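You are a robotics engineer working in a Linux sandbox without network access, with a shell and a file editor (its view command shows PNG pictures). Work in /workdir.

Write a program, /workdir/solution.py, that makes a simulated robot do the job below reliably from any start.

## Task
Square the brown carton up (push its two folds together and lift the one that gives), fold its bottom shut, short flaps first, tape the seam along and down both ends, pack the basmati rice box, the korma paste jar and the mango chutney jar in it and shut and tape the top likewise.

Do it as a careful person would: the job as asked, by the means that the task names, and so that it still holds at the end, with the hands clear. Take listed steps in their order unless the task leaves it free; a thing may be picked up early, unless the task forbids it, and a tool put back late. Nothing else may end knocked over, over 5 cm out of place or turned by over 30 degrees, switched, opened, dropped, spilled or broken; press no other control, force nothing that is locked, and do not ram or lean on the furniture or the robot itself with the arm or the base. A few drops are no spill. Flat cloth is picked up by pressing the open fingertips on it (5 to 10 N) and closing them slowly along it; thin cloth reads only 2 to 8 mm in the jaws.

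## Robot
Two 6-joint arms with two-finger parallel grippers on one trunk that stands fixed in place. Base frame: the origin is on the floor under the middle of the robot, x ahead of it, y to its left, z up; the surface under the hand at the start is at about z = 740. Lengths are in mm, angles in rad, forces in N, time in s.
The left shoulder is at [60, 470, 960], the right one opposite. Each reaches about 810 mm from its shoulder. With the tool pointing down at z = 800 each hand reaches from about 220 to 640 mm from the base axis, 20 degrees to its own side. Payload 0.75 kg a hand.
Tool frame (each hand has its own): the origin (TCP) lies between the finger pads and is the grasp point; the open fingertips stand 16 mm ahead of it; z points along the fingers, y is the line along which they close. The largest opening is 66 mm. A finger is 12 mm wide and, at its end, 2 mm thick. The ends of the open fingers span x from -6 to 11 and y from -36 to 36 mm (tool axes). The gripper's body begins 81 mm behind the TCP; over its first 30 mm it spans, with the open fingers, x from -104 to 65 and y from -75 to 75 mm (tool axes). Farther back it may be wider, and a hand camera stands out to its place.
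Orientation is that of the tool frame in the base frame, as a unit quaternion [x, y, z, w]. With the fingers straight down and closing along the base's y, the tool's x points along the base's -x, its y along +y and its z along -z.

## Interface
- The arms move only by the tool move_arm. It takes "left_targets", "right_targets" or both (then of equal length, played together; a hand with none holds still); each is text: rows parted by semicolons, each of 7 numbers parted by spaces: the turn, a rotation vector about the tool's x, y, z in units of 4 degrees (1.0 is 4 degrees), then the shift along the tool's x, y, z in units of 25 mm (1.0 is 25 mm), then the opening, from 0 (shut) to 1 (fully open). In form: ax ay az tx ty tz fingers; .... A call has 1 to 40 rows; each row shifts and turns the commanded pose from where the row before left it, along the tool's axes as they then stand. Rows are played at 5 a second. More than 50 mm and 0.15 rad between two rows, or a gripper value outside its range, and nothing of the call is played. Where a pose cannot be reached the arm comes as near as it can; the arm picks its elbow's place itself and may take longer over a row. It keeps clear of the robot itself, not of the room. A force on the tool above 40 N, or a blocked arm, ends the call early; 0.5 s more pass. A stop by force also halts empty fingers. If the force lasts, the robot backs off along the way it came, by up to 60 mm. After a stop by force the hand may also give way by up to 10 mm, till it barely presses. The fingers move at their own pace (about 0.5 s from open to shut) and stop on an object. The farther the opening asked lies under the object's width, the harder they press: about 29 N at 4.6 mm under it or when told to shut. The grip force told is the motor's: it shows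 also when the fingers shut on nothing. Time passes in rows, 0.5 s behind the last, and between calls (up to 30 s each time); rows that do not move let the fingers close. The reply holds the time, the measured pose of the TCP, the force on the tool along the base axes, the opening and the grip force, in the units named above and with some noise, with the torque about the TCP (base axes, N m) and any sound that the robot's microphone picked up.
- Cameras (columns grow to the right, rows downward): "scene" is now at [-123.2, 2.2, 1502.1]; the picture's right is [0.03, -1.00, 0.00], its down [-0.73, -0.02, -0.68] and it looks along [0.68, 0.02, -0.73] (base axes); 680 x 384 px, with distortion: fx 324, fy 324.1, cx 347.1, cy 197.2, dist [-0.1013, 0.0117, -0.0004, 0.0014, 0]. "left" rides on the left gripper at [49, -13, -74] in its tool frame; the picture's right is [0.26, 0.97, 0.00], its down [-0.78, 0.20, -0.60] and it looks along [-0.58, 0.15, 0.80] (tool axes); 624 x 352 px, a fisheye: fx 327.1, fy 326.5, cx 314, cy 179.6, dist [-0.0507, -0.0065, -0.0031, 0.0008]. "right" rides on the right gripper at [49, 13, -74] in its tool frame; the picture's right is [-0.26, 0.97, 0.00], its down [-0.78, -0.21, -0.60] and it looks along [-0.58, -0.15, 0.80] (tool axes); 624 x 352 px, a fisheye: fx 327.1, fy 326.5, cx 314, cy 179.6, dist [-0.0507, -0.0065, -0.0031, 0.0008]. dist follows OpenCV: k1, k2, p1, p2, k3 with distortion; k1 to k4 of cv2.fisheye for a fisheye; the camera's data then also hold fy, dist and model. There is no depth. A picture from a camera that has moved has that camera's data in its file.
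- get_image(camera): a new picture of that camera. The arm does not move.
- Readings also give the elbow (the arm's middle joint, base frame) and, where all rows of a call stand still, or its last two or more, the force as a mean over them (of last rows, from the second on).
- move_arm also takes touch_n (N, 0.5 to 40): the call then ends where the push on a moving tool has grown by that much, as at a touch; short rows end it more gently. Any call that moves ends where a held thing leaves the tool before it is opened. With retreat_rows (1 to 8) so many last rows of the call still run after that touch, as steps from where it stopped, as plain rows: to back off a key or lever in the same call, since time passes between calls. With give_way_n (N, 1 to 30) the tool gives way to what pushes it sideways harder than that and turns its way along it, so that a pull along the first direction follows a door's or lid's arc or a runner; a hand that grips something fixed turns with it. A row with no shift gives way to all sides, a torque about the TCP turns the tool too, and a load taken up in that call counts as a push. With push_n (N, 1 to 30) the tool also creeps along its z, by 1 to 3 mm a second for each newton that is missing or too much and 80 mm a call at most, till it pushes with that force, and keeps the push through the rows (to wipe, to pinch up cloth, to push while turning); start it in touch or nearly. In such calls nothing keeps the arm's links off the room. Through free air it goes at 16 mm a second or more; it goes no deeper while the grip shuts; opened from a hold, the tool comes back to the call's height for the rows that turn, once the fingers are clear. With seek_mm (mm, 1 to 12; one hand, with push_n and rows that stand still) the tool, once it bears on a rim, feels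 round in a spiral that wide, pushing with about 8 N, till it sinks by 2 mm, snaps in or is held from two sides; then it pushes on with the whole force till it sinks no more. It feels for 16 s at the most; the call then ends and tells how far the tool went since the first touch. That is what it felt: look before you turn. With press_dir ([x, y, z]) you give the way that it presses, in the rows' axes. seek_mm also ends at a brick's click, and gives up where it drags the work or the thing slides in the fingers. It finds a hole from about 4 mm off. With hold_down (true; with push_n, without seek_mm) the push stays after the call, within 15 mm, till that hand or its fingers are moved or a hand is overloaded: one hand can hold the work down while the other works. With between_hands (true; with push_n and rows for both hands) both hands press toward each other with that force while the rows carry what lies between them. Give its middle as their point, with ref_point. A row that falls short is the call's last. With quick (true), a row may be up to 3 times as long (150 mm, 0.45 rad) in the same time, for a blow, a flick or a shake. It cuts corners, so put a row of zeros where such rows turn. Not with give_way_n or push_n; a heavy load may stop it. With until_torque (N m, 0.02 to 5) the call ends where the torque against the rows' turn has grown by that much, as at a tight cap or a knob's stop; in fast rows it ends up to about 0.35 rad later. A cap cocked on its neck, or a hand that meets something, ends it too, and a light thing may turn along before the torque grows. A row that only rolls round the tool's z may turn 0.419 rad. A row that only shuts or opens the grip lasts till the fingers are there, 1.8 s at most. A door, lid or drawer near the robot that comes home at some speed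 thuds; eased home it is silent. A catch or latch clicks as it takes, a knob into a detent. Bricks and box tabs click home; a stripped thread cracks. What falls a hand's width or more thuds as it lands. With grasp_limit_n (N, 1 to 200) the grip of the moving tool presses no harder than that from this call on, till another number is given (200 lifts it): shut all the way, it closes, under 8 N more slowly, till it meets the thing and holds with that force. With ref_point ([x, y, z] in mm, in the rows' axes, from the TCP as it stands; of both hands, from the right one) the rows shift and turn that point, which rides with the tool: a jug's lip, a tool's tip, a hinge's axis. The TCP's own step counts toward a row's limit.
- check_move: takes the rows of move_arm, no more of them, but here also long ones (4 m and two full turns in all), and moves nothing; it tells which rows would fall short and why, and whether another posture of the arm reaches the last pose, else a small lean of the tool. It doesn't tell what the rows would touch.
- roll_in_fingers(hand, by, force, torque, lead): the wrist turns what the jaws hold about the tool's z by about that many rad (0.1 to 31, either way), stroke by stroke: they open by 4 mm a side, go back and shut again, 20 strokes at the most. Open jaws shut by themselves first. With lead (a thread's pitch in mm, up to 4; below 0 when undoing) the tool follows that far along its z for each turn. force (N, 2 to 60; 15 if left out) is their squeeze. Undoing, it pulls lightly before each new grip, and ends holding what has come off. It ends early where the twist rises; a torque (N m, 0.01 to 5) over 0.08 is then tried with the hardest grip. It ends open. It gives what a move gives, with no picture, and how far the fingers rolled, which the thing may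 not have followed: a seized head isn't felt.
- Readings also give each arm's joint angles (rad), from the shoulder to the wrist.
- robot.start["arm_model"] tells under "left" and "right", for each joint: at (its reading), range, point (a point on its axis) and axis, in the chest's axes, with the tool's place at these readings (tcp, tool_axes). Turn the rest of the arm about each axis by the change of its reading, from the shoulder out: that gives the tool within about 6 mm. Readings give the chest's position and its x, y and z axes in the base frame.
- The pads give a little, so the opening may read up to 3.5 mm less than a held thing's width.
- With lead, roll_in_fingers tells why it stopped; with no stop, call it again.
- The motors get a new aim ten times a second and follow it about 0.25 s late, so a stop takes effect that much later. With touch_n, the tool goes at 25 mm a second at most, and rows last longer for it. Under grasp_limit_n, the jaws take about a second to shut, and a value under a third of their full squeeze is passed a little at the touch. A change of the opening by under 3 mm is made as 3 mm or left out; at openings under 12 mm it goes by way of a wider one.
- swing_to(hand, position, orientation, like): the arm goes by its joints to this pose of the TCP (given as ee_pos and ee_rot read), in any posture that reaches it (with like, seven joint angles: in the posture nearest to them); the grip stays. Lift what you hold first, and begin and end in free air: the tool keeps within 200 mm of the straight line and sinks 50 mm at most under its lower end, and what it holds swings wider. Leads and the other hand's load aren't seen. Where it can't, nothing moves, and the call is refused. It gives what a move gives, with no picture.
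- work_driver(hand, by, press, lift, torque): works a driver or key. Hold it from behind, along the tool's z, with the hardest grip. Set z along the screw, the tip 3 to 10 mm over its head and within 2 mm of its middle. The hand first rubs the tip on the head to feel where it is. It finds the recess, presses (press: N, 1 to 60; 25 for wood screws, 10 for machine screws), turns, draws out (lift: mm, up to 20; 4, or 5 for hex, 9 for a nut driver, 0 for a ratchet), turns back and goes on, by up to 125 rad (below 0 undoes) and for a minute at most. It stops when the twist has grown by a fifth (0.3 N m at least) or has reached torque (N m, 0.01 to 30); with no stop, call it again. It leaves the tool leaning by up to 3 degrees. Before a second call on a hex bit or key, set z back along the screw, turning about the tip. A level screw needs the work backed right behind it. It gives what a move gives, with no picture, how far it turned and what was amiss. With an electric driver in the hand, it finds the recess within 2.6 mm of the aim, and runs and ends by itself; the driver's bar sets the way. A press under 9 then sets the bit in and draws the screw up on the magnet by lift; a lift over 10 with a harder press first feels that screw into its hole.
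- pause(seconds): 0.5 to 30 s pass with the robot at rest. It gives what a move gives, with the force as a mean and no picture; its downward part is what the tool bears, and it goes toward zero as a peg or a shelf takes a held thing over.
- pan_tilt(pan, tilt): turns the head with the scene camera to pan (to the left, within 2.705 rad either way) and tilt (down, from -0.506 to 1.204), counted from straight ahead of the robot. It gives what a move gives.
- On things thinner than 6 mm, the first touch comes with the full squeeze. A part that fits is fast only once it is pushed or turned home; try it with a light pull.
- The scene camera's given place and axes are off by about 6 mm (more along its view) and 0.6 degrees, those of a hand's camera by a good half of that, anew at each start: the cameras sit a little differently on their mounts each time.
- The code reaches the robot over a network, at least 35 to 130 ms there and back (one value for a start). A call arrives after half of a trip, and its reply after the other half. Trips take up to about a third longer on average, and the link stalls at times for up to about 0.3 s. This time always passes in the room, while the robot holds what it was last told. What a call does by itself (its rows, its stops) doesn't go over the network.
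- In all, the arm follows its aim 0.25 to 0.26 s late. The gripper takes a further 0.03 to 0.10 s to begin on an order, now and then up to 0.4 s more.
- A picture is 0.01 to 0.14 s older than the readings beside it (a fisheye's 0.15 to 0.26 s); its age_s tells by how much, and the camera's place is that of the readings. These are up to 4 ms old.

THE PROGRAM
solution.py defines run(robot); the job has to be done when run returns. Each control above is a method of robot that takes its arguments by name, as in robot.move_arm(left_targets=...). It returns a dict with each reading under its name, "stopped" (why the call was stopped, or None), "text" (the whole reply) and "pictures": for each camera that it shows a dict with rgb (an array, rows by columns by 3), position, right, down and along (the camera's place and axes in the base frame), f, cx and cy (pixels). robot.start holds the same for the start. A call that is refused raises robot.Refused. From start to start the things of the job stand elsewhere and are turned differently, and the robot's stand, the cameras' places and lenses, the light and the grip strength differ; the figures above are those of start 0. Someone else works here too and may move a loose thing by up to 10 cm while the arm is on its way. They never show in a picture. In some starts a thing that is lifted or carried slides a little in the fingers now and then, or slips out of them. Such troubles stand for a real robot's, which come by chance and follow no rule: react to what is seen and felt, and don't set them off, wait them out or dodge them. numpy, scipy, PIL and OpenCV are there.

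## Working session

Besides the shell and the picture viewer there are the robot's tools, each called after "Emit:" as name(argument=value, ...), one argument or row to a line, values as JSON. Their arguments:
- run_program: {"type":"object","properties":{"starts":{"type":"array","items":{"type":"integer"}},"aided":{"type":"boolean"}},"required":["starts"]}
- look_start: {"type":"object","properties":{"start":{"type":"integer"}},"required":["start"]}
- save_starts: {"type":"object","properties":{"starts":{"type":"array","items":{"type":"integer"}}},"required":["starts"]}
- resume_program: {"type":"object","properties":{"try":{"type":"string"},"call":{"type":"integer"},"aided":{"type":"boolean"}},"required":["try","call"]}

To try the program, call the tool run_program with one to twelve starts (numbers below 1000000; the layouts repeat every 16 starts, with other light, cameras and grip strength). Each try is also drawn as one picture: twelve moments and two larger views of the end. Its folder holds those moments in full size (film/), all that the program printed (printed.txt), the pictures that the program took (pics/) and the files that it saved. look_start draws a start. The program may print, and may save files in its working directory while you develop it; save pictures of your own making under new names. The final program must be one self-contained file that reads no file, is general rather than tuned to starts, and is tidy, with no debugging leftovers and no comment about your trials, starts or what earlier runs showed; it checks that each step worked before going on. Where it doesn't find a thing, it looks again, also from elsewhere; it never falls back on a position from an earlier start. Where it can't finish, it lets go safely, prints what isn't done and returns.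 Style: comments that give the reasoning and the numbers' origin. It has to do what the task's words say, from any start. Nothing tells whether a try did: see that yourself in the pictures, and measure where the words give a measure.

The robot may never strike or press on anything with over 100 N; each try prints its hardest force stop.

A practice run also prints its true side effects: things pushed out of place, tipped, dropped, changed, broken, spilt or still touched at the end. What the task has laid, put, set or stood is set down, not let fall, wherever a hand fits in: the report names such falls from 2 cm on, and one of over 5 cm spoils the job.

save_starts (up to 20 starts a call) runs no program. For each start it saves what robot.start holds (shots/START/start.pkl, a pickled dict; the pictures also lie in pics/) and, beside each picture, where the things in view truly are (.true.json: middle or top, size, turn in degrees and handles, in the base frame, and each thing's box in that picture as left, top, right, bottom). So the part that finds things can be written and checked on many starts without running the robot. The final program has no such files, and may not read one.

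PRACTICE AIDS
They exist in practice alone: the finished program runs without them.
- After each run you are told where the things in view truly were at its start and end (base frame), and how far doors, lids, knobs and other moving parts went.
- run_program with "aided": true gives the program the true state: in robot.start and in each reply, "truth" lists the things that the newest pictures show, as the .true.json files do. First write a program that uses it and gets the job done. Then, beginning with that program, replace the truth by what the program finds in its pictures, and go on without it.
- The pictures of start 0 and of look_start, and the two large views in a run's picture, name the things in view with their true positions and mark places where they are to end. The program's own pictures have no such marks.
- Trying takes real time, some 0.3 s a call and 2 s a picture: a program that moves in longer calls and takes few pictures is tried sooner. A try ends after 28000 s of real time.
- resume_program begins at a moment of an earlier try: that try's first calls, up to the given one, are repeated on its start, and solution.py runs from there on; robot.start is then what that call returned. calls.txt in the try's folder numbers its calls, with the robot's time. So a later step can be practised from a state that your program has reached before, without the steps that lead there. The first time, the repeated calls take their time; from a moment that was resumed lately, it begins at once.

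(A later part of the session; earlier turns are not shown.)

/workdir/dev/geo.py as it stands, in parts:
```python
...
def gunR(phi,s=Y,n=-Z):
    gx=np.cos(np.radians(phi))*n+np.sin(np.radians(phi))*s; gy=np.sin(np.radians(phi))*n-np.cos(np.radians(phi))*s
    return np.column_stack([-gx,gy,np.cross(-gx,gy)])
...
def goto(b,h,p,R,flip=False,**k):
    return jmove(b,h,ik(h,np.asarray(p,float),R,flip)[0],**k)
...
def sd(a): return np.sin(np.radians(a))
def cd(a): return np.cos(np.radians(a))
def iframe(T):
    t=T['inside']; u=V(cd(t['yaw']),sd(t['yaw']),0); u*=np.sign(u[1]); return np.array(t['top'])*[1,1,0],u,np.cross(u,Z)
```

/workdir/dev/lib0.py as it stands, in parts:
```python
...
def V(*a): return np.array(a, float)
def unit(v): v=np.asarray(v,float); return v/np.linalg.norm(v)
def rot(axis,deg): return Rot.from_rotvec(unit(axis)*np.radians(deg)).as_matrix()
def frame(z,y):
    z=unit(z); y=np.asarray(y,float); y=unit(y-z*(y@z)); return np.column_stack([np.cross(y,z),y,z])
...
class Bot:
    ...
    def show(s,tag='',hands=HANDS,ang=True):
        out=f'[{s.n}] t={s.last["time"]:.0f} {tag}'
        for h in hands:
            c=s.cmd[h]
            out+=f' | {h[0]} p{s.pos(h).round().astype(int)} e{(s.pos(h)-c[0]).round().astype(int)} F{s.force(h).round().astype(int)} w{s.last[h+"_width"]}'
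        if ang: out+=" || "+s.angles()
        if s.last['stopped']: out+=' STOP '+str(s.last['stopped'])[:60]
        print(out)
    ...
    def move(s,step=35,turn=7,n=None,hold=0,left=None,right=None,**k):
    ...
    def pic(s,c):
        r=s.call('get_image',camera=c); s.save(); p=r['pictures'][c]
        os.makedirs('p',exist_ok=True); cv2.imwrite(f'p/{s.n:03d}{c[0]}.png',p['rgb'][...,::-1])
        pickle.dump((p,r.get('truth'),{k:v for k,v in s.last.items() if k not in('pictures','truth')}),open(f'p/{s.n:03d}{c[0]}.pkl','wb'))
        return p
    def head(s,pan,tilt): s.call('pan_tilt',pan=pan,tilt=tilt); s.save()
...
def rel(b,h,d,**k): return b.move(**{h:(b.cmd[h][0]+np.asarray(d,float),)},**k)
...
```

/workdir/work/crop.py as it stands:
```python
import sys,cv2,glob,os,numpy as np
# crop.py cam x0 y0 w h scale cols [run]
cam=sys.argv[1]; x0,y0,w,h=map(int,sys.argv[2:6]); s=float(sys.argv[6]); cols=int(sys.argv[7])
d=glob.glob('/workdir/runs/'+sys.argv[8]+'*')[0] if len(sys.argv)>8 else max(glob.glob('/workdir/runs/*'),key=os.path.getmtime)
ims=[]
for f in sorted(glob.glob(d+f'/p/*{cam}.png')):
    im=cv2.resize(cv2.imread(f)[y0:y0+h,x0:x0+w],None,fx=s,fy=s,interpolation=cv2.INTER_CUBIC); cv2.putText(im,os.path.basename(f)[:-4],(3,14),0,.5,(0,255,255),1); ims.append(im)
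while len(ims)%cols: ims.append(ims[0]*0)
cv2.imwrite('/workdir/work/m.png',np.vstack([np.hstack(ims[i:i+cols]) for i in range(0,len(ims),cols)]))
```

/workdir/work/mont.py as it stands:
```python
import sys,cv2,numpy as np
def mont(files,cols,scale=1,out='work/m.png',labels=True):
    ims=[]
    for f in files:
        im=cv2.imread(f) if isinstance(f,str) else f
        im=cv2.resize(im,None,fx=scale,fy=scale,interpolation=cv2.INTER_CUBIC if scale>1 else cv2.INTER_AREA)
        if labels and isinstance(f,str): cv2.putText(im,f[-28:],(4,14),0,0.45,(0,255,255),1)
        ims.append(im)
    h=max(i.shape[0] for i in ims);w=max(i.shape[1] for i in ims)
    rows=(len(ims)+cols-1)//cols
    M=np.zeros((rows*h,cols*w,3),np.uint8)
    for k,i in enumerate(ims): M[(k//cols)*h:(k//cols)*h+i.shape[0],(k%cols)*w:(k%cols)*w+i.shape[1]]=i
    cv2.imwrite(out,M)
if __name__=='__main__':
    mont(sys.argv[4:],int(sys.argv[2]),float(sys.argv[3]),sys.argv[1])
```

```bash
cd /workdir; ./last 3 0.85;  python3 work/crop.py s 220 80 260 230 1.7 4
```

```text
runs/036_start10/
[174] t=246 (-150, 862, 0) | l p[337  31 935] e[ 5 -3 15] F[ 0  3 19] w65.5 | r p[ 313 -231 1046] e[-2 -6 -1] F[-2 -7 -4] w21.6 || bbf=85 fbf=90 ftf=-1 lbf=90 ltf=-1 lw=88 rbf=90 rtf=1 rw=88
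      phi -2 roller u-158 w0 z868 ['red tape gun'] [328.0, -31.0, 911.0] -95.0
      phi -2 roller u-158 w0 z868 ['red tape gun'] [328.0, -31.0, 911.0] -95.0
[176] t=248 (-130, 862, 0) | l p[337  31 935] e[ 5 -3 15] F[ 1  3 18] w65.5 | r p[ 316 -209 1044] e[ 0 -4 -3] F[-1 -8 -4] w21.6 || bbf=85 fbf=90 ftf=-1 lbf=90 lw=88 rbf=90 rtf=1 rw=88
      phi -2 roller u-135 w2 z867 ['red tape gun'] [328.0, -31.0, 911.0] -95.0
[177] t=249 (-120, 862, 0) | l p[337  31 935] e[ 5 -3 15] F[ 0  4 19] w65.5 | r p[ 316 -199 1046] e[-1 -4 -1] F[-1 -9 -5] w21.6 || bbf=85 fbf=90 ftf=-1 lbf=90 lw=88 rbf=90 rtf=1 rw=88
      phi -2 roller u-125 w0 z868 ['red tape gun'] [328.0, -31.0, 911.0] -95.0
[178] t=250 (-112, 862, 0) | l p[337  31 935] e[ 5 -3 15] F[ 0  3 18] w65.5 | r p[ 317 -193 1044] e[-1 -6 -3] F[ -1 -10  -4] w21.6 || bbf=85 fbf=90 ftf=-1 lbf=90 lw=88 rbf=90 rtf=1 rw=88
      phi -4 roller u-126 w1 z865 ['red tape gun'] [328.0, -31.0, 911.0] -95.0
[180] t=252 (-112, 890, 0) | l p[337  31 935] e[ 5 -3 15] F[ 0  2 18] w65.5 | r p[ 318 -190 1064] e[  0  -3 -11] F[  2   0 -11] w21.6 || bbf=85 fbf=90 ftf=-1 lbf=90 lw=88 rbf=90 rtf=1 rw=88
      phi -5 roller u-126 w2 z886 ['red tape gun'] [328.0, -31.0, 911.0] -95.0
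[181] t=254 (-112, 915, 0) | l p[337  31 935] e[ 5 -3 15] F[ 0  4 18] w65.5 | r p[ 318 -188 1088] e[  0  -1 -12] F[  1   0 -11] w21.6 || bbf=85 fbf=90 ftf=-1 lbf=90 lw=88 rbf=90 rtf=1 rw=88
      phi -5 roller u-124 w2 z910 ['red tape gun'] [328.0, -31.0, 911.0] -95.0
[183] t=256 (-110, 935, 0) | l p[337  31 935] e[ 5 -3 15] F[ 0  3 19] w65.5 | r p[ 318 -186 1109] e[  0  -1 -11] F[  0   1 -11] w21.6 || bbf=85 fbf=90 ftf=-1 lbf=90 lw=88 rbf=90 rtf=1 rw=88
      phi -4 roller u-120 w1 z932 ['red tape gun'] [328.0, -31.0, 911.0] -95.0
[184] t=257 (-100, 938, 0) | l p[337  31 935] e[ 5 -3 15] F[ 1  2 20] w65.5 | r p[ 318 -179 1120] e[-1 -4 -3] F[ 0 -8 -6] w21.6 || bbf=85 fbf=90 ftf=-1 lbf=90 lw=88 rbf=90 rtf=1 rw=88
      phi -2 roller u-108 w1 z944 ['red tape gun'] [328.0, -31.0, 911.0] -95.0
[186] t=258 (-80, 925, 0) | l p[337  31 935] e[ 6 -3 15] F[ 1  2 18] w65.9 | r p[ 322 -160 1111] e[ 1 -5  1] F[-1 -9 -2] w21.6 || bbf=90 fbf=90 ftf=-1 lbf=90 ltf=-1 lw=88 rbf=90 rtf=1 rw=88
      phi -2 roller u-88 w2 z934 ['red tape gun'] [328.0, -31.0, 911.0] -95.0
    >> heard: rip
[187] t=260 (-50, 922, 0) | l p[337  31 935] e[ 6 -3 15] F[ 0  3 19] w65.9 | r p[ 324 -127 1110] e[ 1 -2  3] F[-1 -9 -1] w21.6 || bbf=90 fbf=90 ftf=-1 lbf=90 ltf=-1 lw=88 rbf=90 rtf=1 rw=88
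      phi -2 roller u-54 w2 z934 ['red tape gun'] [328.0, -31.0, 911.0] -95.0
    >> heard: rip
[189] t=262 (-20, 922, 0) | l p[337  31 935] e[ 6 -3 15] F[ 0  2 18] w65.9 | r p[ 326  -99 1110] e[ 0 -3  3] F[-1 -9 -2] w21.6 || bbf=90 fbf=90 ftf=-1 lbf=90 lw=88 rbf=90 rtf=1 rw=88
      phi -2 roller u-25 w2 z934 ['red tape gun'] [328.0, -31.0, 911.0] -95.0
[192] t=265 (-20, 960, 0) | l p[337  31 935] e[ 6 -3 15] F[ 1  3 18] w65.9 | r p[ 326  -92 1129] e[  0   3 -16] F[  0   1 -11] w21.6 || bbf=90 fbf=90 ftf=-1 lbf=90 lw=88 rbf=90 rtf=1 rw=88
      phi -4 roller u-28 w-1 z952 ['red tape gun'] [328.0, -31.0, 911.0] -95.0
```

View /workdir/work/m.png

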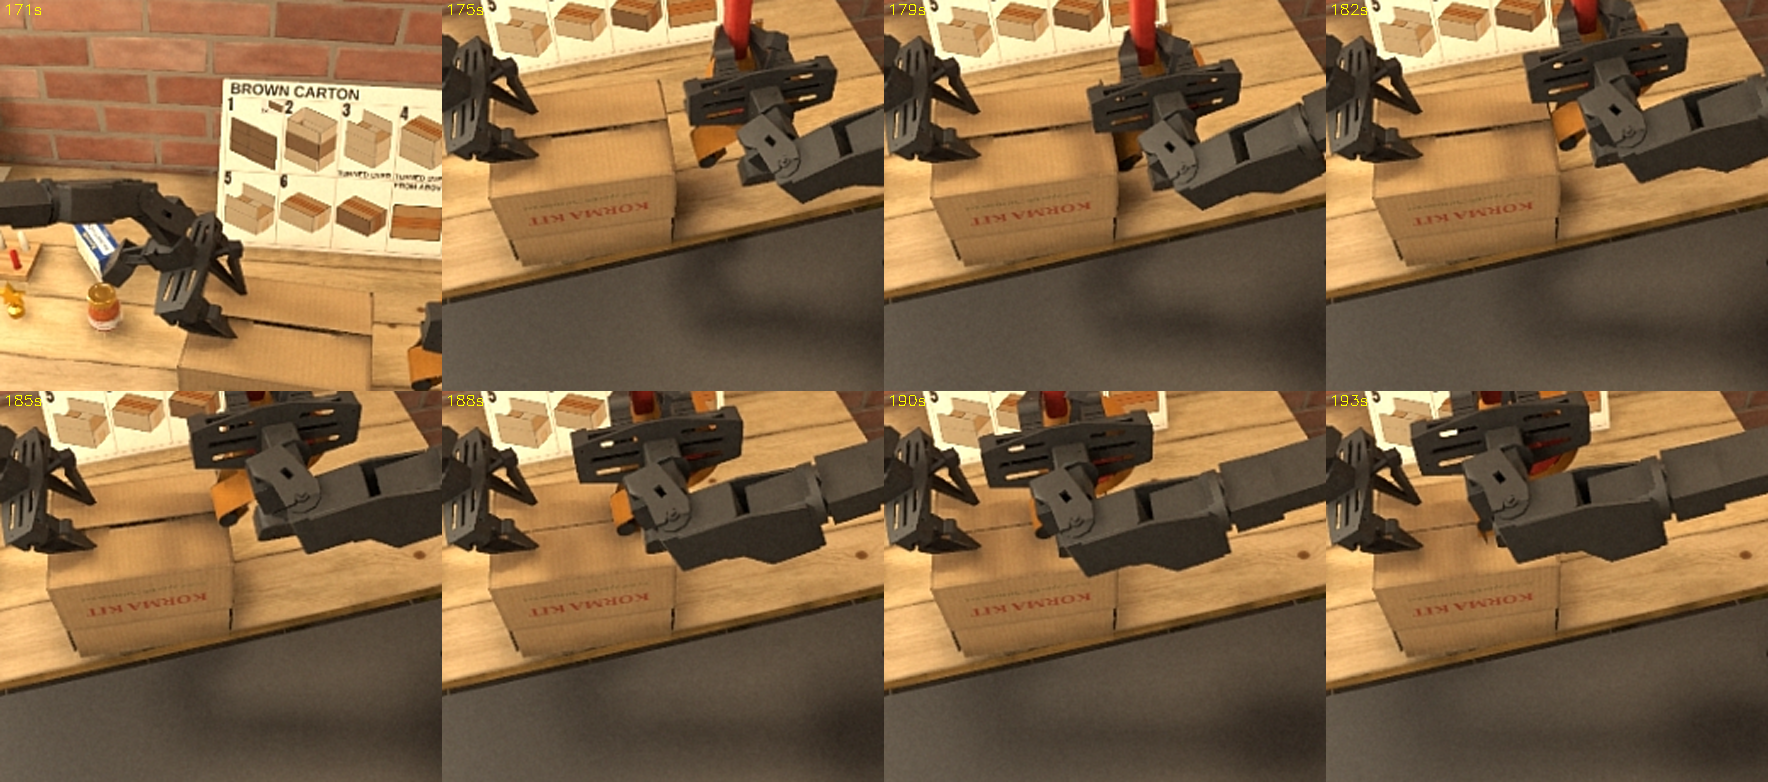

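```bash
cd /workdir; ls runs/036_start10/film runs/036_start10/p; python3 work/mont.py work/m.png 2 1.2 runs/036_start10/p/191l.png runs/036_start10/p/194l.png $(ls runs/036_start10/film/* | tail -2)
```

```text
runs/036_start10/film:
00_242s.png
01_243s.png
02_246s.png
03_246s.png
04_251s.png
05_254s.png
06_257s.png
07_260s.png
08_263s.png
09_263s.png
10_265s.png
11_265s.png

runs/036_start10/p:
171s.pkl
171s.png
175s.pkl
175s.png
179s.pkl
179s.png
182s.pkl
182s.png
185s.pkl
185s.png
188s.pkl
188s.png
190s.pkl
190s.png
191l.pkl
191l.png
193s.pkl
193s.png
194l.pkl
194l.png
```

View /workdir/work/m.png

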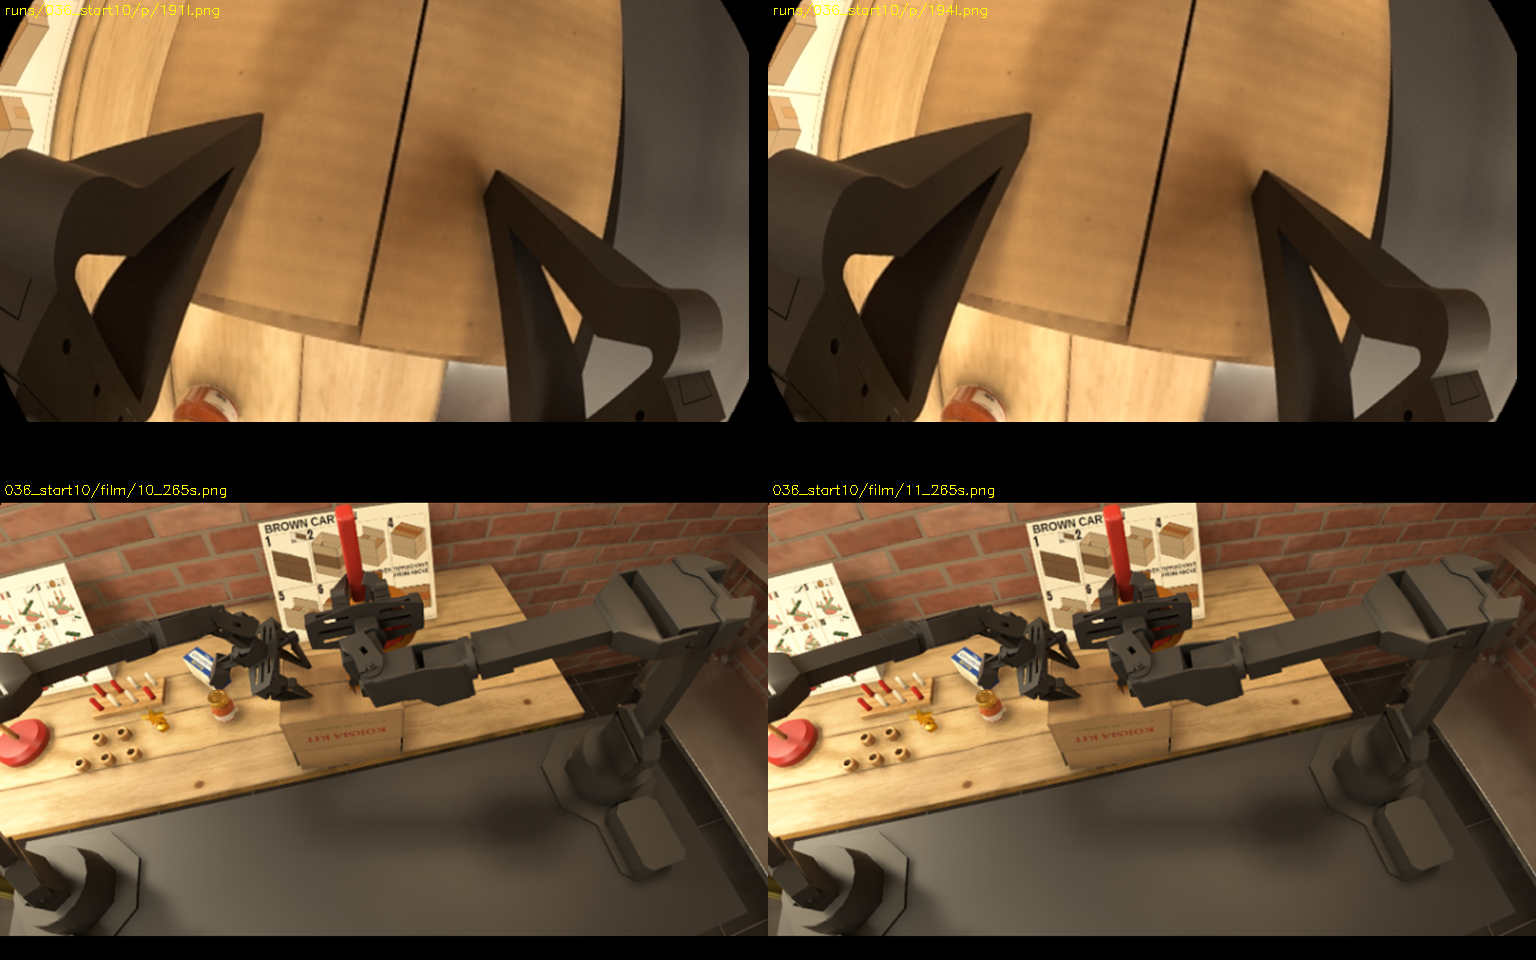

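```bash
cd /workdir; cat >> dev/geo.py <<'E'
CAM={'left':(V(49,-13,-74),unit([-.58,.15,.8])),'right':(V(49,13,-74),unit([-.58,-.15,.8]))}
def aim(h,eye,target,xhint):
    """tool pose that puts the hand camera at eye, looking at target, tool x toward xhint"""
    o,a=CAM[h]; d=unit(np.asarray(target,float)-eye)
    A=frame(a,np.cross(a,X)); B=frame(d,np.cross(d,xhint)); R=B@A.T
    return np.asarray(eye,float)-R@o,R
RO=V(-185,-45,0)
def gun(b,c,u,w):
    g=b.T['red tape gun']; C=np.array(g['centre']); H=np.array(g['handles'][0]); d=H-C
    ang=np.degrees(np.arctan2(-(d@u),d[2]))+np.degrees(np.arctan2(17,93))
    gx=-Z*cd(ang)+u*sd(ang); gy=-Z*sd(ang)-u*cd(ang); r=C+138*gx-55*gy-c
    print('      phi %.0f roller u%.0f w%.0f z%.0f'%(ang,r@u,r@w,r[2]),[k for k in b.fresh if 'tape' in k and 'gun' not in k], b.T['inside']['top'],b.T['inside']['yaw'])
E
cat > dev/e.py <<'E'
def run(robot):
    b=Bot(robot); T=b.T; b.pic('scene'); c,u,w=iframe(T)
    rel(b,'left',[0,30,80],hold=1); b.show()
    goto(b,'left',*aim('left',V(480,80,1080),V(320,-90,917),Z)); b.pic('left'); b.show()
    def go(uu,z,phi=0,**k):
        R0=gunR(phi,u); b.move(right=(c+u*uu+w*6+Z*z-R0@RO,R0@rot(Y,-7)),**k); b.show((uu,z,phi),['right']); gun(b,c,u,w)
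    go(-20,1000,step=5); b.pic('left')
    go(20,940,step=5); b.pic('left')
    go(20,920,step=5); b.pic('left')
    go(20,920,25,step=10); b.pic('left')
    go(20,920,45,step=10); b.pic('left')
    go(20,920,60,step=10); b.pic('left')
    go(20,990,60,step=10); b.pic('left')
E
./mk dev/e.py 036 194
```

```text
(no output)
```

Emit:
resume_program(
  try="036_start10",
  call=194,
  aided=true,
)

```text
start 10: the program ran to its end; ended at 285 s after 18 calls; force stops 1, the hardest at 40 N; side effects: kit gun is still touched; picture: runs/037_start10/film.png
truly, at the start (base frame, mm): brown carton middle [445.0, -55.0, 742.0], turned -90.0 degrees; basmati rice box middle [572.0, 280.0, 773.0], turned 40.0 degrees; brown carton inside top [400.0, -55.0, 818.0], turned -90.0 degrees; korma paste jar middle [610.0, 165.0, 773.0], turned 123.0 degrees; mango chutney jar middle [447.0, 241.0, 773.0], turned -113.0 degrees; brown carton left bottom flap middle [360.0, -20.0, 748.0], turned to 0.0 degrees (shut 90.0, open 0.0); brown carton front bottom flap middle [356.0, -55.0, 742.0], turned to 0.0 degrees (shut 90.0, open 0.0); lid middle [447.0, 241.0, 802.0], turned -113.0 degrees; brown carton left wall middle [445.0, -20.0, 748.0], turned to 2.0 degrees (shut 90.0, open 0.0); brown carton back bottom flap middle [356.0, -205.0, 751.0], turned to 0.0 degrees (shut 90.0, open 0.0); brown carton back wall middle [445.0, -205.0, 751.0], turned to 178.0 degrees (shut 90.0, open 0.0); brown carton left top flap middle [530.0, -20.0, 748.0], turned to 0.0 degrees (shut 90.0, open 0.0); brown carton front top flap middle [534.0, -55.0, 742.0], turned to 0.0 degrees (shut 90.0, open 0.0); gold star middle [445.0, 395.0, 777.0], turned -90.0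 degrees; brown carton back top flap middle [534.0, -205.0, 751.0], turned to 0.0 degrees (shut 90.0, open 0.0); wooden bead middle [380.0, 456.0, 752.0], turned 90.0 degrees
truly, at the end (base frame, mm): brown carton middle [247.0, -17.0, 866.0], turned -95.0 degrees; basmati rice box middle [572.0, 280.0, 773.0], turned 40.0 degrees; brown carton inside top [323.0, -24.0, 911.0], turned -95.0 degrees; korma paste jar middle [610.0, 165.0, 773.0], turned 123.0 degrees; mango chutney jar middle [447.0, 241.0, 773.0], turned -113.0 degrees; red tape gun middle [313.0, -155.0, 1001.0], turned 93.0 degrees; brown carton back bottom flap middle [361.0, -33.0, 917.0], turned to 90.3 degrees (shut 90.0, open 0.0); brown carton left bottom flap middle [328.0, 47.0, 913.0], turned to 90.2 degrees (shut 90.0, open 0.0); brown carton back wall middle [399.0, -36.0, 867.0], turned to 92.3 degrees (shut 90.0, open 0.0); brown carton front bottom flap middle [285.0, -21.0, 917.0], turned to 90.3 degrees (shut 90.0, open 0.0); brown carton left wall middle [333.0, 85.0, 867.0], turned to 87.7 degrees (shut 90.0, open 0.0); brown carton back top flap middle [399.0, -36.0, 778.0], turned to 1.3 degrees (shut 90.0, open 0.0); brown carton right top flap middle [314.0, -137.0, 782.0], turned to 1.0 degrees (shut 90.0, open 0.0); brown carton left top flap middle [333.0, 86.0, 782.0], turned to -1.1 degrees (shut 90.0, open 0.0); brown carton front top flap middle [247.0, -17.0, 778.0], turned to 0.3 degrees (shut 90.0, open 0.0); lid middle [447.0, 241.0, 802.0], turned -113.0 degrees
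truly, parts that move: brown carton left bottom flap turns from 90 (shut) to 0 (open) degrees: 0 at the start, 0 to 90.2 on the way, 90.2 at the end; brown carton front bottom flap turns from 90 (shut) to 0 (open) degrees: 0 at the start, 0 to 90.3 on the way, 90.3 at the end; brown carton left wall turns from 90 (shut) to 0 (open) degrees: 2 at the start, 2 to 87.7 on the way, 87.7 at the end; brown carton back bottom flap turns from 90 (shut) to 0 (open) degrees: 0 at the start, 0 to 90.3 on the way, 90.3 at the end; brown carton back wall turns from 90 (shut) to 0 (open) degrees: 178 at the start, 92.3 to 178 on the way, 92.3 at the end; brown carton left top flap turns from 90 (shut) to 0 (open) degrees: 0 at the start, -1.1 to 0 on the way, -1.1 at the end; brown carton front top flap turns from 90 (shut) to 0 (open) degrees: 0 at the start, -1.2 to 1.4 on the way, 0.3 at the end; brown carton back top flap turns from 90 (shut) to 0 (open) degrees: 0 at the start, -0.1 to 1.3 on the way, 1.3 at the end
```

```bash
cd /workdir; ./last 3 0.85;  python3 work/crop.py l 150 0 330 300 1.35 4
```

```text
runs/037_start10/
[196] t=266  | l p[333  66 982] e[  2   2 -18] F[ 2 -2 -5] w65.9 | r p[ 326  -92 1129] e[ -1   3 -16] F[  2   2 -10] w21.6 || bbf=90 fbf=90 ftf=1 lbf=90 lw=88 rbf=90 rtf=1 rw=88
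[198] t=270  | l p[ 428   23 1025] e[ 0 -1 -7] F[-13   6   1] w65.9 | r p[ 326  -92 1129] e[ -1   3 -16] F[  2   1 -10] w21.6 || bbf=90 fbf=90 ftf=1 lbf=90 ltf=-1 lw=88 rbf=90 rw=88
[199] t=272 (-20, 1000, 0) | r p[ 327  -91 1169] e[ -2   5 -16] F[  1   2 -10] w21.6 || bbf=90 fbf=90 ftf=1 lbf=90 ltf=-1 lw=88 rbf=90 rw=88
      phi -4 roller u-25 w-2 z993 [] [322.0, -24.0, 911.0] -95.0
[201] t=276 (20, 940, 0) | r p[ 331  -59 1119] e[ 0 -3 -6] F[ -2 -13  -6] w21.6 || bbf=90 fbf=90 ftf=1 lbf=90 ltf=-1 lw=88 rbf=90 rw=88
      phi -3 roller u10 w-1 z943 [] [322.0, -24.0, 911.0] -95.0
    >> heard: rip
[203] t=277 (20, 920, 0) | r p[ 332  -56 1110] e[0 0 5] F[-1  2  3] w21.6 || bbf=90 fbf=90 ftf=1 lbf=90 ltf=-1 lw=88 rbf=90 rw=88
      phi -1 roller u19 w-0 z934 [] [322.0, -24.0, 911.0] -95.0
    >> heard: rip
[205] t=280 (20, 920, 25) | r p[ 328 -129 1073] e[2 1 4] F[1 9 3] w21.6 || bbf=90 fbf=90 lbf=90 ltf=-1 lw=88 rbf=90 rtf=1 rw=88
      phi 28 roller u33 w2 z935 [] [322.0, -24.0, 911.0] -95.0
[207] t=282 (20, 920, 45) | r p[ 326 -171 1040] e[ 5  3 21] F[ 2  3 19] w22.0 || bbf=90 fbf=90 lbf=90 ltf=-1 lw=88 rbf=90 rtf=1 rw=88
      phi 48 roller u35 w1 z952 [] [321.0, -24.0, 911.0] -95.0
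[209] t=284 (20, 920, 60) | r p[ 332 -196 1019] e[0 0 0] F[-1 -2 -2] w22.7 || bbf=90 btf=1 fbf=90 lbf=90 ltf=-1 lw=88 rbf=90 rtf=1 rw=88 STOP stopped in row 5 (right hand): the force on the tool passed 
      phi 68 roller u33 w6 z994 [] [323.0, -24.0, 911.0] -95.0
[211] t=285 (20, 990, 60) | r p[ 320 -196 1034] e[  0  -2 -10] F[  1   2 -11] w21.6 || bbf=90 btf=1 fbf=90 lbf=90 ltf=-1 lw=88 rbf=90 rtf=1 rw=88
      phi 56 roller u20 w-4 z968 [] [323.0, -24.0, 911.0] -95.0
```

View /workdir/work/m.png

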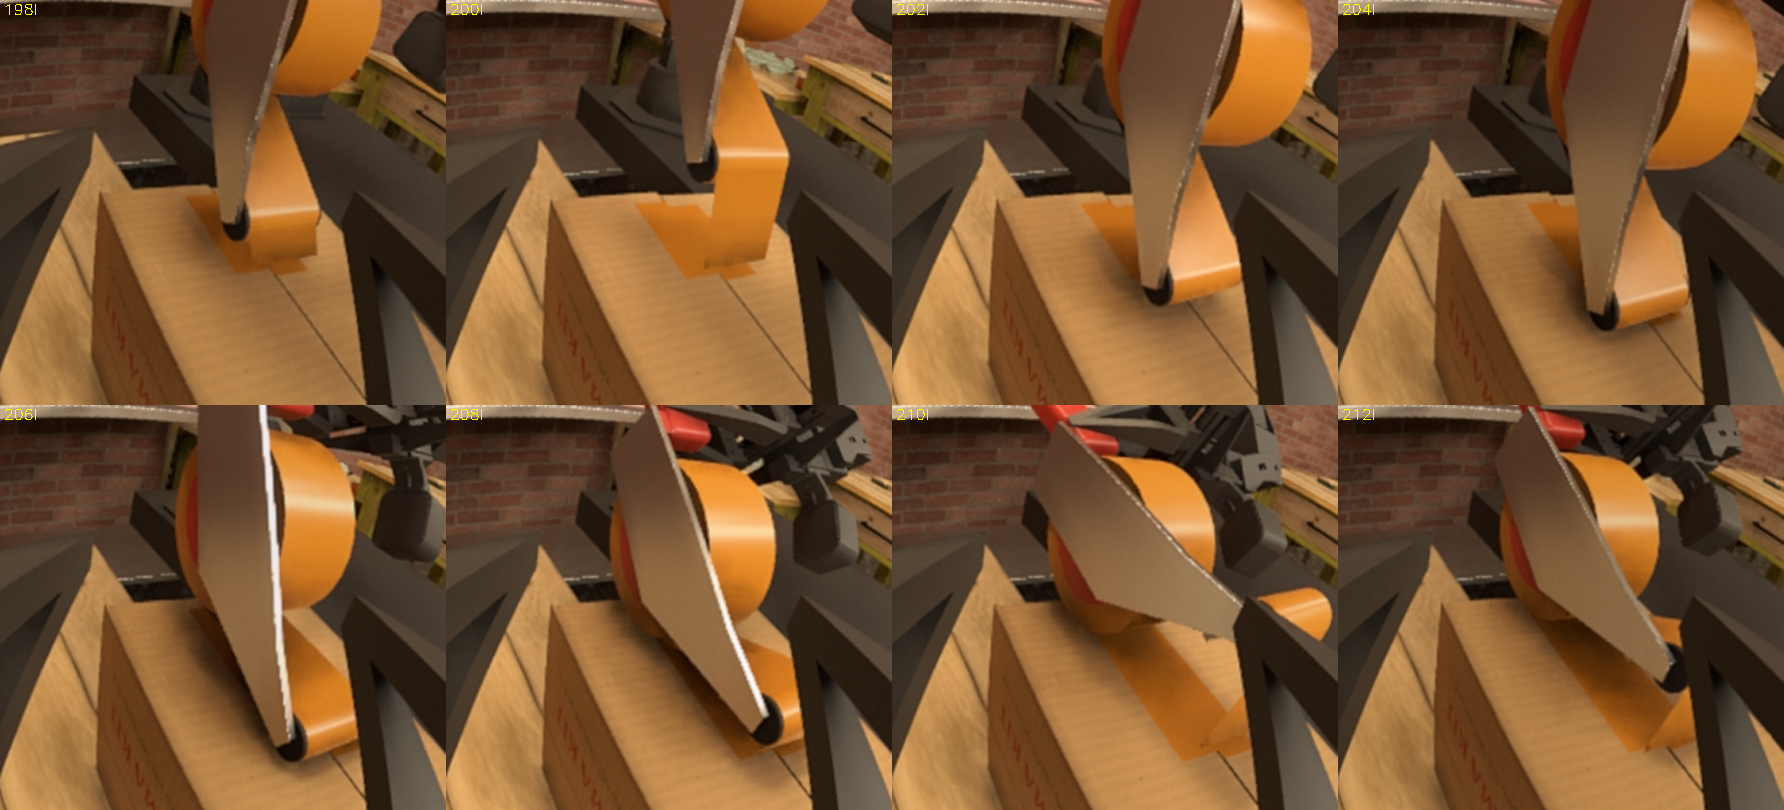

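```bash
cd /workdir; cat > dev/e.py <<'E'
def run(robot):
    b=Bot(robot); T=b.T; b.pic('scene'); c,u,w=iframe(T); b.head(-0.25,1.0)
    b.move(left=(None,None,0.35),hold=3); b.show()
    def go(uu,z,phi=0,**k):
        R0=gunR(phi,u); b.move(right=(c+u*uu+w*6+Z*z-R0@RO,R0@rot(Y,-7)),**k); b.show((uu,z,phi),['right']); gun(b,c,u,w)
    go(-160,868,35,step=15); b.pic('scene')
    go(-125,868,35,step=5,hold=1); go(-112,868,35,step=5,hold=1); b.pic('scene')
    go(-112,900,35,step=5); go(-112,925,35,step=5); 
    go(-112,935,0,step=10); go(-100,928,0,step=5); b.pic('scene')
    go(-60,922,-10,step=8); go(-30,922,-10,step=8)
    rel(b,'left',[0,30,80],hold=1); b.show()
    goto(b,'left',*aim('left',V(480,120,1080),V(320,-30,917),Z)); b.pic('left'); b.show()
E
./mk dev/e.py 034 170
```

```text
(no output)
```

Emit:
resume_program(
  try="034_start10",
  call=170,
  aided=true,
)

```text
start 10: the program ran to its end; ended at 268 s after 18 calls; force stops 0; side effects: kit gun is still touched; picture: runs/038_start10/film.png
truly, at the start (base frame, mm): brown carton middle [445.0, -55.0, 742.0], turned -90.0 degrees; basmati rice box middle [572.0, 280.0, 773.0], turned 40.0 degrees; brown carton inside top [400.0, -55.0, 818.0], turned -90.0 degrees; korma paste jar middle [610.0, 165.0, 773.0], turned 123.0 degrees; mango chutney jar middle [447.0, 241.0, 773.0], turned -113.0 degrees; brown carton left bottom flap middle [360.0, -20.0, 748.0], turned to 0.0 degrees (shut 90.0, open 0.0); brown carton front bottom flap middle [356.0, -55.0, 742.0], turned to 0.0 degrees (shut 90.0, open 0.0); lid middle [447.0, 241.0, 802.0], turned -113.0 degrees; brown carton left wall middle [445.0, -20.0, 748.0], turned to 2.0 degrees (shut 90.0, open 0.0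); brown carton back bottom flap middle [356.0, -205.0, 751.0], turned to 0.0 degrees (shut 90.0, open 0.0); brown carton back wall middle [445.0, -205.0, 751.0], turned to 178.0 degrees (shut 90.0, open 0.0); brown carton left top flap middle [530.0, -20.0, 748.0], turned to 0.0 degrees (shut 90.0, open 0.0); brown carton front top flap middle [534.0, -55.0, 742.0], turned to 0.0 degrees (shut 90.0, open 0.0); gold star middle [445.0, 395.0, 777.0], turned -90.0 degrees; brown carton back top flap middle [534.0, -205.0, 751.0], turned to 0.0 degrees (shut 90.0, open 0.0); wooden bead middle [380.0, 456.0, 752.0], turned 90.0 degrees
truly, at the end (base frame, mm): brown carton middle [250.0, -23.0, 866.0], turned -94.0 degrees; basmati rice box middle [572.0, 280.0, 773.0], turned 40.0 degrees; brown carton inside top [326.0, -28.0, 911.0], turned -94.0 degrees; korma paste jar middle [610.0, 165.0, 773.0], turned 123.0 degrees; mango chutney jar middle [447.0, 241.0, 773.0], turned -113.0 degrees; red tape gun middle [321.0, -91.0, 1080.0], turned -90.0 degrees; brown carton left bottom flap middle [330.0, 42.0, 913.0], turned to 90.0 degrees (shut 90.0, open 0.0); brown carton back bottom flap middle [364.0, -37.0, 917.0], turned to 89.6 degrees (shut 90.0, open 0.0); brown carton left wall middle [334.0, 80.0, 866.0], turned to 87.4 degrees (shut 90.0, open 0.0); brown carton back wall middle [403.0, -40.0, 866.0], turned to 92.6 degrees (shut 90.0, open 0.0); brown carton front bottom flap middle [288.0, -26.0, 917.0], turned to 89.9 degrees (shut 90.0, open 0.0); brown carton right bottom flap middle [323.0, -105.0, 913.0], turned to 90.4 degrees (shut 90.0, open 0.0); brown carton left top flap middle [334.0, 81.0, 782.0], turned to -1.1 degrees (shut 90.0, open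 0.0); brown carton right wall middle [319.0, -143.0, 866.0], turned to 87.4 degrees (shut 90.0, open 0.0); brown carton back top flap middle [402.0, -40.0, 778.0], turned to 0.9 degrees (shut 90.0, open 0.0); lid middle [447.0, 241.0, 802.0], turned -113.0 degrees
truly, parts that move: brown carton left bottom flap turns from 90 (shut) to 0 (open) degrees: 0 at the start, 0 to 90 on the way, 90 at the end; brown carton front bottom flap turns from 90 (shut) to 0 (open) degrees: 0 at the start, 0 to 90.3 on the way, 89.9 at the end; brown carton left wall turns from 90 (shut) to 0 (open) degrees: 2 at the start, 2 to 87.5 on the way, 87.4 at the end; brown carton back bottom flap turns from 90 (shut) to 0 (open) degrees: 0 at the start, 0 to 89.8 on the way, 89.6 at the end; brown carton back wall turns from 90 (shut) to 0 (open) degrees: 178 at the start, 92.5 to 178 on the way, 92.6 at the end; brown carton left top flap turns from 90 (shut) to 0 (open) degrees: 0 at the start, -1.1 to 0 on the way, -1.1 at the end; brown carton front top flap turns from 90 (shut) to 0 (open) degrees: 0 at the start, -0.4 to 0.3 on the way, 0.3 at the end; brown carton back top flap turns from 90 (shut) to 0 (open) degrees: 0 at the start, 0 to 0.9 on the way, 0.9 at the end
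```

```bash
cd /workdir; ./last 3 0.85
```

```text
runs/038_start10/
[173] t=246  | l p[334  31 934] e[ 3 -3  8] F[ 3 -1 13] w24.1 | r p[ 309 -249 1061] e[ 1 -1 -4] F[ 1  9 -6] w21.6 || bbf=89 fbf=90 lbf=90 ltf=-1 lw=87 rbf=90 rtf=1 rw=87
[174] t=248 (-160, 868, 35) | r p[ 305 -332  997] e[0 1 3] F[ 0  4 -4] w21.6 || bbf=89 fbf=90 lbf=90 ltf=-1 lw=87 rbf=90 rtf=1 rw=87
      phi 32 roller u-158 w0 z866 [] [327.0, -30.0, 911.0] -95.0
[176] t=250 (-125, 868, 35) | r p[ 308 -302  992] e[ 0 -4 -2] F[-2 -7 -2] w21.6 || bbf=89 fbf=90 lbf=90 lw=87 rbf=90 rtf=1 rw=87
      phi 31 roller u-129 w-0 z860 [] [327.0, -30.0, 911.0] -95.0
[177] t=251 (-112, 868, 35) | r p[ 310 -293  991] e[ 0 -9 -2] F[ -2 -11  -2] w21.6 || bbf=89 fbf=90 lbf=90 lw=87 rbf=90 rtf=1 rw=87
      phi 29 roller u-127 w1 z853 [] [328.0, -30.0, 911.0] -95.0
[179] t=253 (-112, 900, 35) | r p[ 310 -292 1019] e[ 0 -7 -6] F[  1  -2 -13] w21.6 || bbf=89 fbf=90 lbf=90 lw=87 rbf=90 rtf=1 rw=87
      phi 28 roller u-129 w1 z881 [] [328.0, -30.0, 911.0] -95.0
[180] t=255 (-112, 925, 35) | r p[ 310 -291 1044] e[ 0 -7 -7] F[  0  -1 -12] w21.6 || bbf=89 fbf=90 lbf=90 lw=87 rbf=90 rtf=1 rw=87
      phi 28 roller u-128 w2 z907 [] [328.0, -30.0, 911.0] -95.0
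[181] t=258 (-112, 935, 0) | r p[ 317 -190 1117] e[-1 -3 -3] F[ 0 -9 -6] w21.6 || bbf=89 fbf=90 lbf=90 lw=88 rbf=90 rtf=1 rw=88
      phi -3 roller u-122 w1 z940 [] [328.0, -30.0, 911.0] -95.0
[182] t=259 (-100, 928, 0) | r p[ 318 -180 1111] e[-1 -5 -2] F[-1 -9 -5] w21.6 || bbf=90 fbf=90 lbf=90 lw=88 rbf=90 rtf=1 rw=88
      phi -3 roller u-111 w1 z934 [] [328.0, -30.0, 911.0] -95.0
[184] t=262 (-60, 922, -10) | r p[ 326 -107 1112] e[ 0 -5  0] F[ -1 -10  -4] w21.6 || bbf=90 fbf=90 lbf=90 lw=88 rbf=90 rtf=1 rw=88
      phi -12 roller u-69 w1 z933 [] [328.0, -30.0, 911.0] -95.0
[185] t=263 (-30, 922, -10) | r p[ 328  -76 1112] e[ 0 -4  0] F[ -1 -12  -3] w21.6 || bbf=90 fbf=90 lbf=90 lw=88 rbf=90 rtf=1 rw=88
      phi -13 roller u-41 w1 z933 [] [328.0, -30.0, 911.0] -95.0
    >> heard: rip
[186] t=265  | l p[330  65 989] e[ -2   1 -17] F[ 0 -2 -5] w23.0 | r p[ 328  -75 1112] e[ 0 -2  0] F[ -2 -10  -2] w21.6 || bbf=90 fbf=90 lbf=90 lw=87 rbf=90 rtf=1 rw=87
[188] t=268  | l p[ 426   68 1022] e[-1 -1 -7] F[-12   5   1] w23.0 | r p[ 328  -75 1112] e[ 0 -2  0] F[ -2 -10  -3] w21.6 || bbf=90 btf=1 fbf=90 lbf=90 ltf=-1 lw=87 rbf=90 rw=87
```

View /workdir/work/m.png

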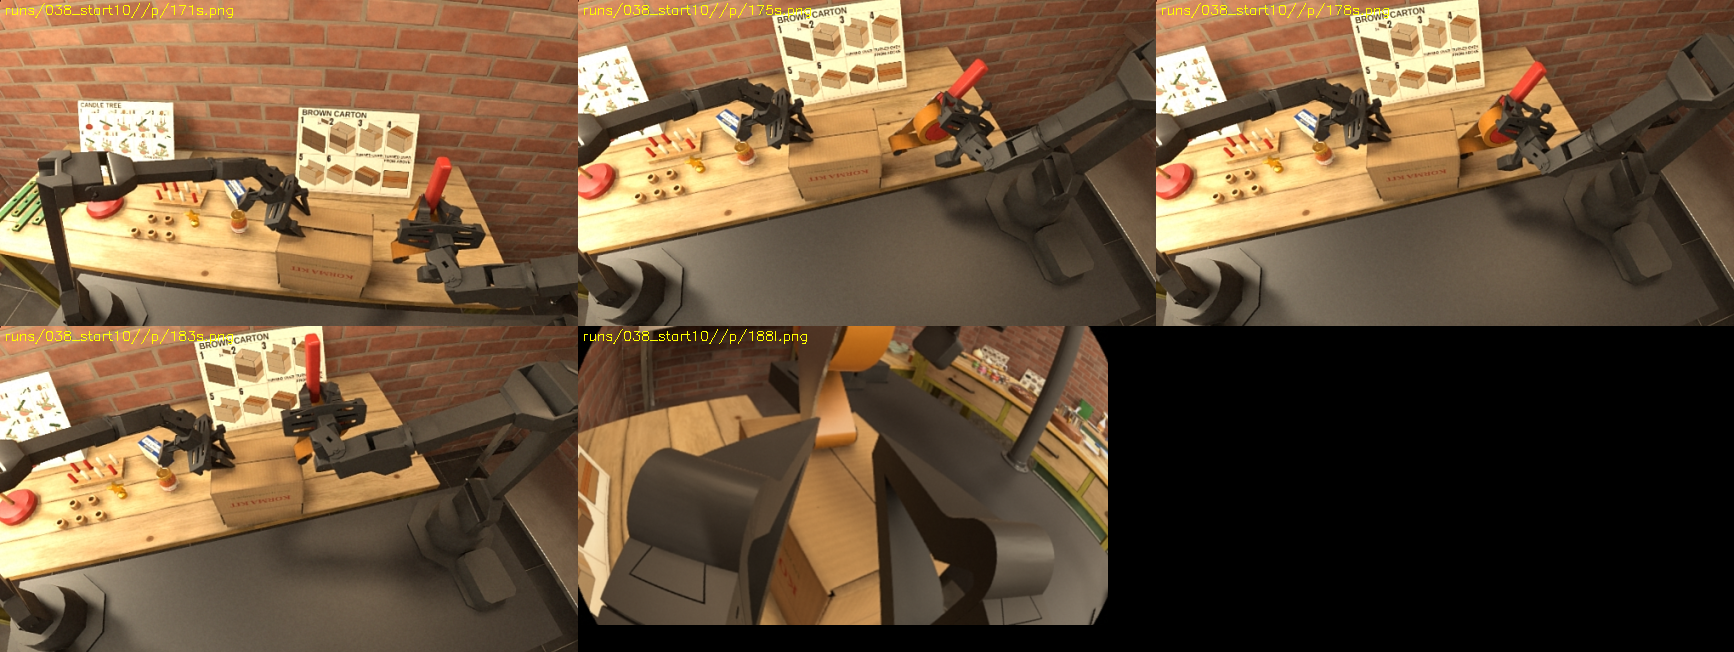

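```bash
cd /workdir; cat > dev/e.py <<'E'
def run(robot):
    b=Bot(robot); T=b.T; b.pic('scene'); c,u,w=iframe(T)
    b.move(left=(None,None,1)); goto(b,'left',*aim('left',V(520,170,1000),V(330,70,900),Z)); b.pic('left')
    def go(uu,z,phi=0,**k):
        R0=gunR(phi,u); b.move(right=(c+u*uu+w*6+Z*z-R0@RO,R0@rot(Y,-7)),**k); b.pic('left'); b.show((uu,z,phi),['right']); gun(b,c,u,w)
    go(60,922,-15,step=8); go(112,922,-15,step=8); go(130,918,-15,step=5); go(132,900,-15,step=5); go(130,880,-15,step=5); go(130,865,-15,step=5)
    go(150,865,-15,step=5); go(150,865,0,step=5);  go(150,950,0,step=10)
    go(100,1050,0,step=10)
E
./mk dev/e.py 038 188
```

```text
(no output)
```

Emit:
resume_program(
  try="038_start10",
  call=188,
  aided=true,
)

```text
start 10: the program ran to its end; ended at 275 s after 6 calls; force stops 0; side effects: kit gun is still touched; picture: runs/039_start10/film.png
truly, at the start (base frame, mm): brown carton middle [445.0, -55.0, 742.0], turned -90.0 degrees; basmati rice box middle [572.0, 280.0, 773.0], turned 40.0 degrees; brown carton inside top [400.0, -55.0, 818.0], turned -90.0 degrees; korma paste jar middle [610.0, 165.0, 773.0], turned 123.0 degrees; mango chutney jar middle [447.0, 241.0, 773.0], turned -113.0 degrees; brown carton left bottom flap middle [360.0, -20.0, 748.0], turned to 0.0 degrees (shut 90.0, open 0.0); brown carton front bottom flap middle [356.0, -55.0, 742.0], turned to 0.0 degrees (shut 90.0, open 0.0); lid middle [447.0, 241.0, 802.0], turned -113.0 degrees; brown carton left wall middle [445.0, -20.0, 748.0], turned to 2.0 degrees (shut 90.0, open 0.0); brown carton back bottom flap middle [356.0, -205.0, 751.0], turned to 0.0 degrees (shut 90.0, open 0.0); brown carton back wall middle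 [445.0, -205.0, 751.0], turned to 178.0 degrees (shut 90.0, open 0.0); brown carton left top flap middle [530.0, -20.0, 748.0], turned to 0.0 degrees (shut 90.0, open 0.0); brown carton front top flap middle [534.0, -55.0, 742.0], turned to 0.0 degrees (shut 90.0, open 0.0); gold star middle [445.0, 395.0, 777.0], turned -90.0 degrees; brown carton back top flap middle [534.0, -205.0, 751.0], turned to 0.0 degrees (shut 90.0, open 0.0); wooden bead middle [380.0, 456.0, 752.0], turned 90.0 degrees
truly, at the end (base frame, mm): brown carton middle [250.0, -23.0, 866.0], turned -94.0 degrees; basmati rice box middle [572.0, 280.0, 773.0], turned 40.0 degrees; brown carton inside top [326.0, -28.0, 911.0], turned -94.0 degrees; mango chutney jar middle [447.0, 241.0, 773.0], turned -113.0 degrees; red tape gun middle [326.0, 12.0, 1082.0], turned -91.0 degrees; brown carton left bottom flap middle [330.0, 42.0, 913.0], turned to 89.9 degrees (shut 90.0, open 0.0); brown carton left wall middle [334.0, 80.0, 866.0], turned to 87.4 degrees (shut 90.0, open 0.0); lid middle [447.0, 241.0, 802.0], turned -113.0 degrees; brown carton back bottom flap middle [364.0, -37.0, 918.0], turned to 88.7 degrees (shut 90.0, open 0.0); brown carton back wall middle [403.0, -40.0, 866.0], turned to 92.6 degrees (shut 90.0, open 0.0); brown carton front bottom flap middle [288.0, -26.0, 918.0], turned to 88.9 degrees (shut 90.0, open 0.0); brown carton left top flap middle [334.0, 81.0, 782.0], turned to -1.1 degrees (shut 90.0, open 0.0); brown carton back top flap middle [402.0, -40.0, 778.0], turned to 0.9 degrees (shut 90.0, open 0.0); brown carton front top flap middle [250.0, -23.0, 778.0], turned to 0.3 degrees (shut 90.0, open 0.0); gold star middle [445.0, 395.0, 777.0], turned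 -90.0 degrees; red candle middle [532.0, 423.0, 773.0], turned 90.0 degrees
truly, parts that move: brown carton left bottom flap turns from 90 (shut) to 0 (open) degrees: 0 at the start, 0 to 90 on the way, 89.9 at the end; brown carton front bottom flap turns from 90 (shut) to 0 (open) degrees: 0 at the start, 0 to 90.3 on the way, 88.9 at the end; brown carton left wall turns from 90 (shut) to 0 (open) degrees: 2 at the start, 2 to 87.5 on the way, 87.4 at the end; brown carton back bottom flap turns from 90 (shut) to 0 (open) degrees: 0 at the start, 0 to 89.8 on the way, 88.7 at the end; brown carton back wall turns from 90 (shut) to 0 (open) degrees: 178 at the start, 92.5 to 178 on the way, 92.6 at the end; brown carton left top flap turns from 90 (shut) to 0 (open) degrees: 0 at the start, -1.1 to 0 on the way, -1.1 at the end; brown carton front top flap turns from 90 (shut) to 0 (open) degrees: 0 at the start, -0.4 to 0.3 on the way, 0.3 at the end; brown carton back top flap turns from 90 (shut) to 0 (open) degrees: 0 at the start, 0 to 0.9 on the way, 0.9 at the end
```

```bash
cd /workdir; ./last 3 0.85;  python3 work/crop.py l 150 0 330 300 1.35 4
```

```text
runs/039_start10/
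    >> heard: rip
[194] t=275 (60, 922, -15) | r p[ 335   34 1112] e[-1 -2 -1] F[ -2 -18  -6] w21.6 || bbf=89 btf=1 fbf=89 lbf=90 ltf=-1 lw=87 rbf=90
      phi -18 roller u50 w-3 z934 [] [326.0, -28.0, 911.0] -94.0
Traceback (most recent call last):
  File "solution.py", line 212, in run
    try: _run(robot)
         ~~~~^^^^^^^
  File "solution.py", line 205, in run
    go(60,922,-15,step=8); go(112,922,-15,step=8); go(130,918,-15,step=5); go(132,900,-15,step=5); go(130,880,-15,step=5); go(130,865,-15,step=5)
                           ~~^^^^^^^^^^^^^^^^^^^^
  File "solution.py", line 204, in go
    R0=gunR(phi,u); b.move(right=(c+u*uu+w*6+Z*z-R0@RO,R0@rot(Y,-7)),**k); b.pic('left'); b.show((uu,z,phi),['right']); gun(b,c,u,w)
                    ~~~~~~^^^^^^^^^^^^^^^^^^^^^^^^^^^^^^^^^^^^^^^^^^^^^^^
  File "solution.py", line 81, in move
    return s.play(plans,**k)
           ~~~~~~^^^^^^^^^^^
  File "solution.py", line 54, in play
    if bad and check: raise RuntimeError(f'{h} path: {bad}')
                      ^^^^^^^^^^^^^^^^^^^^^^^^^^^^^^^^^^^^^^
RuntimeError: right path: row 7 too far [ 340.1   87.7 1112.3]
```

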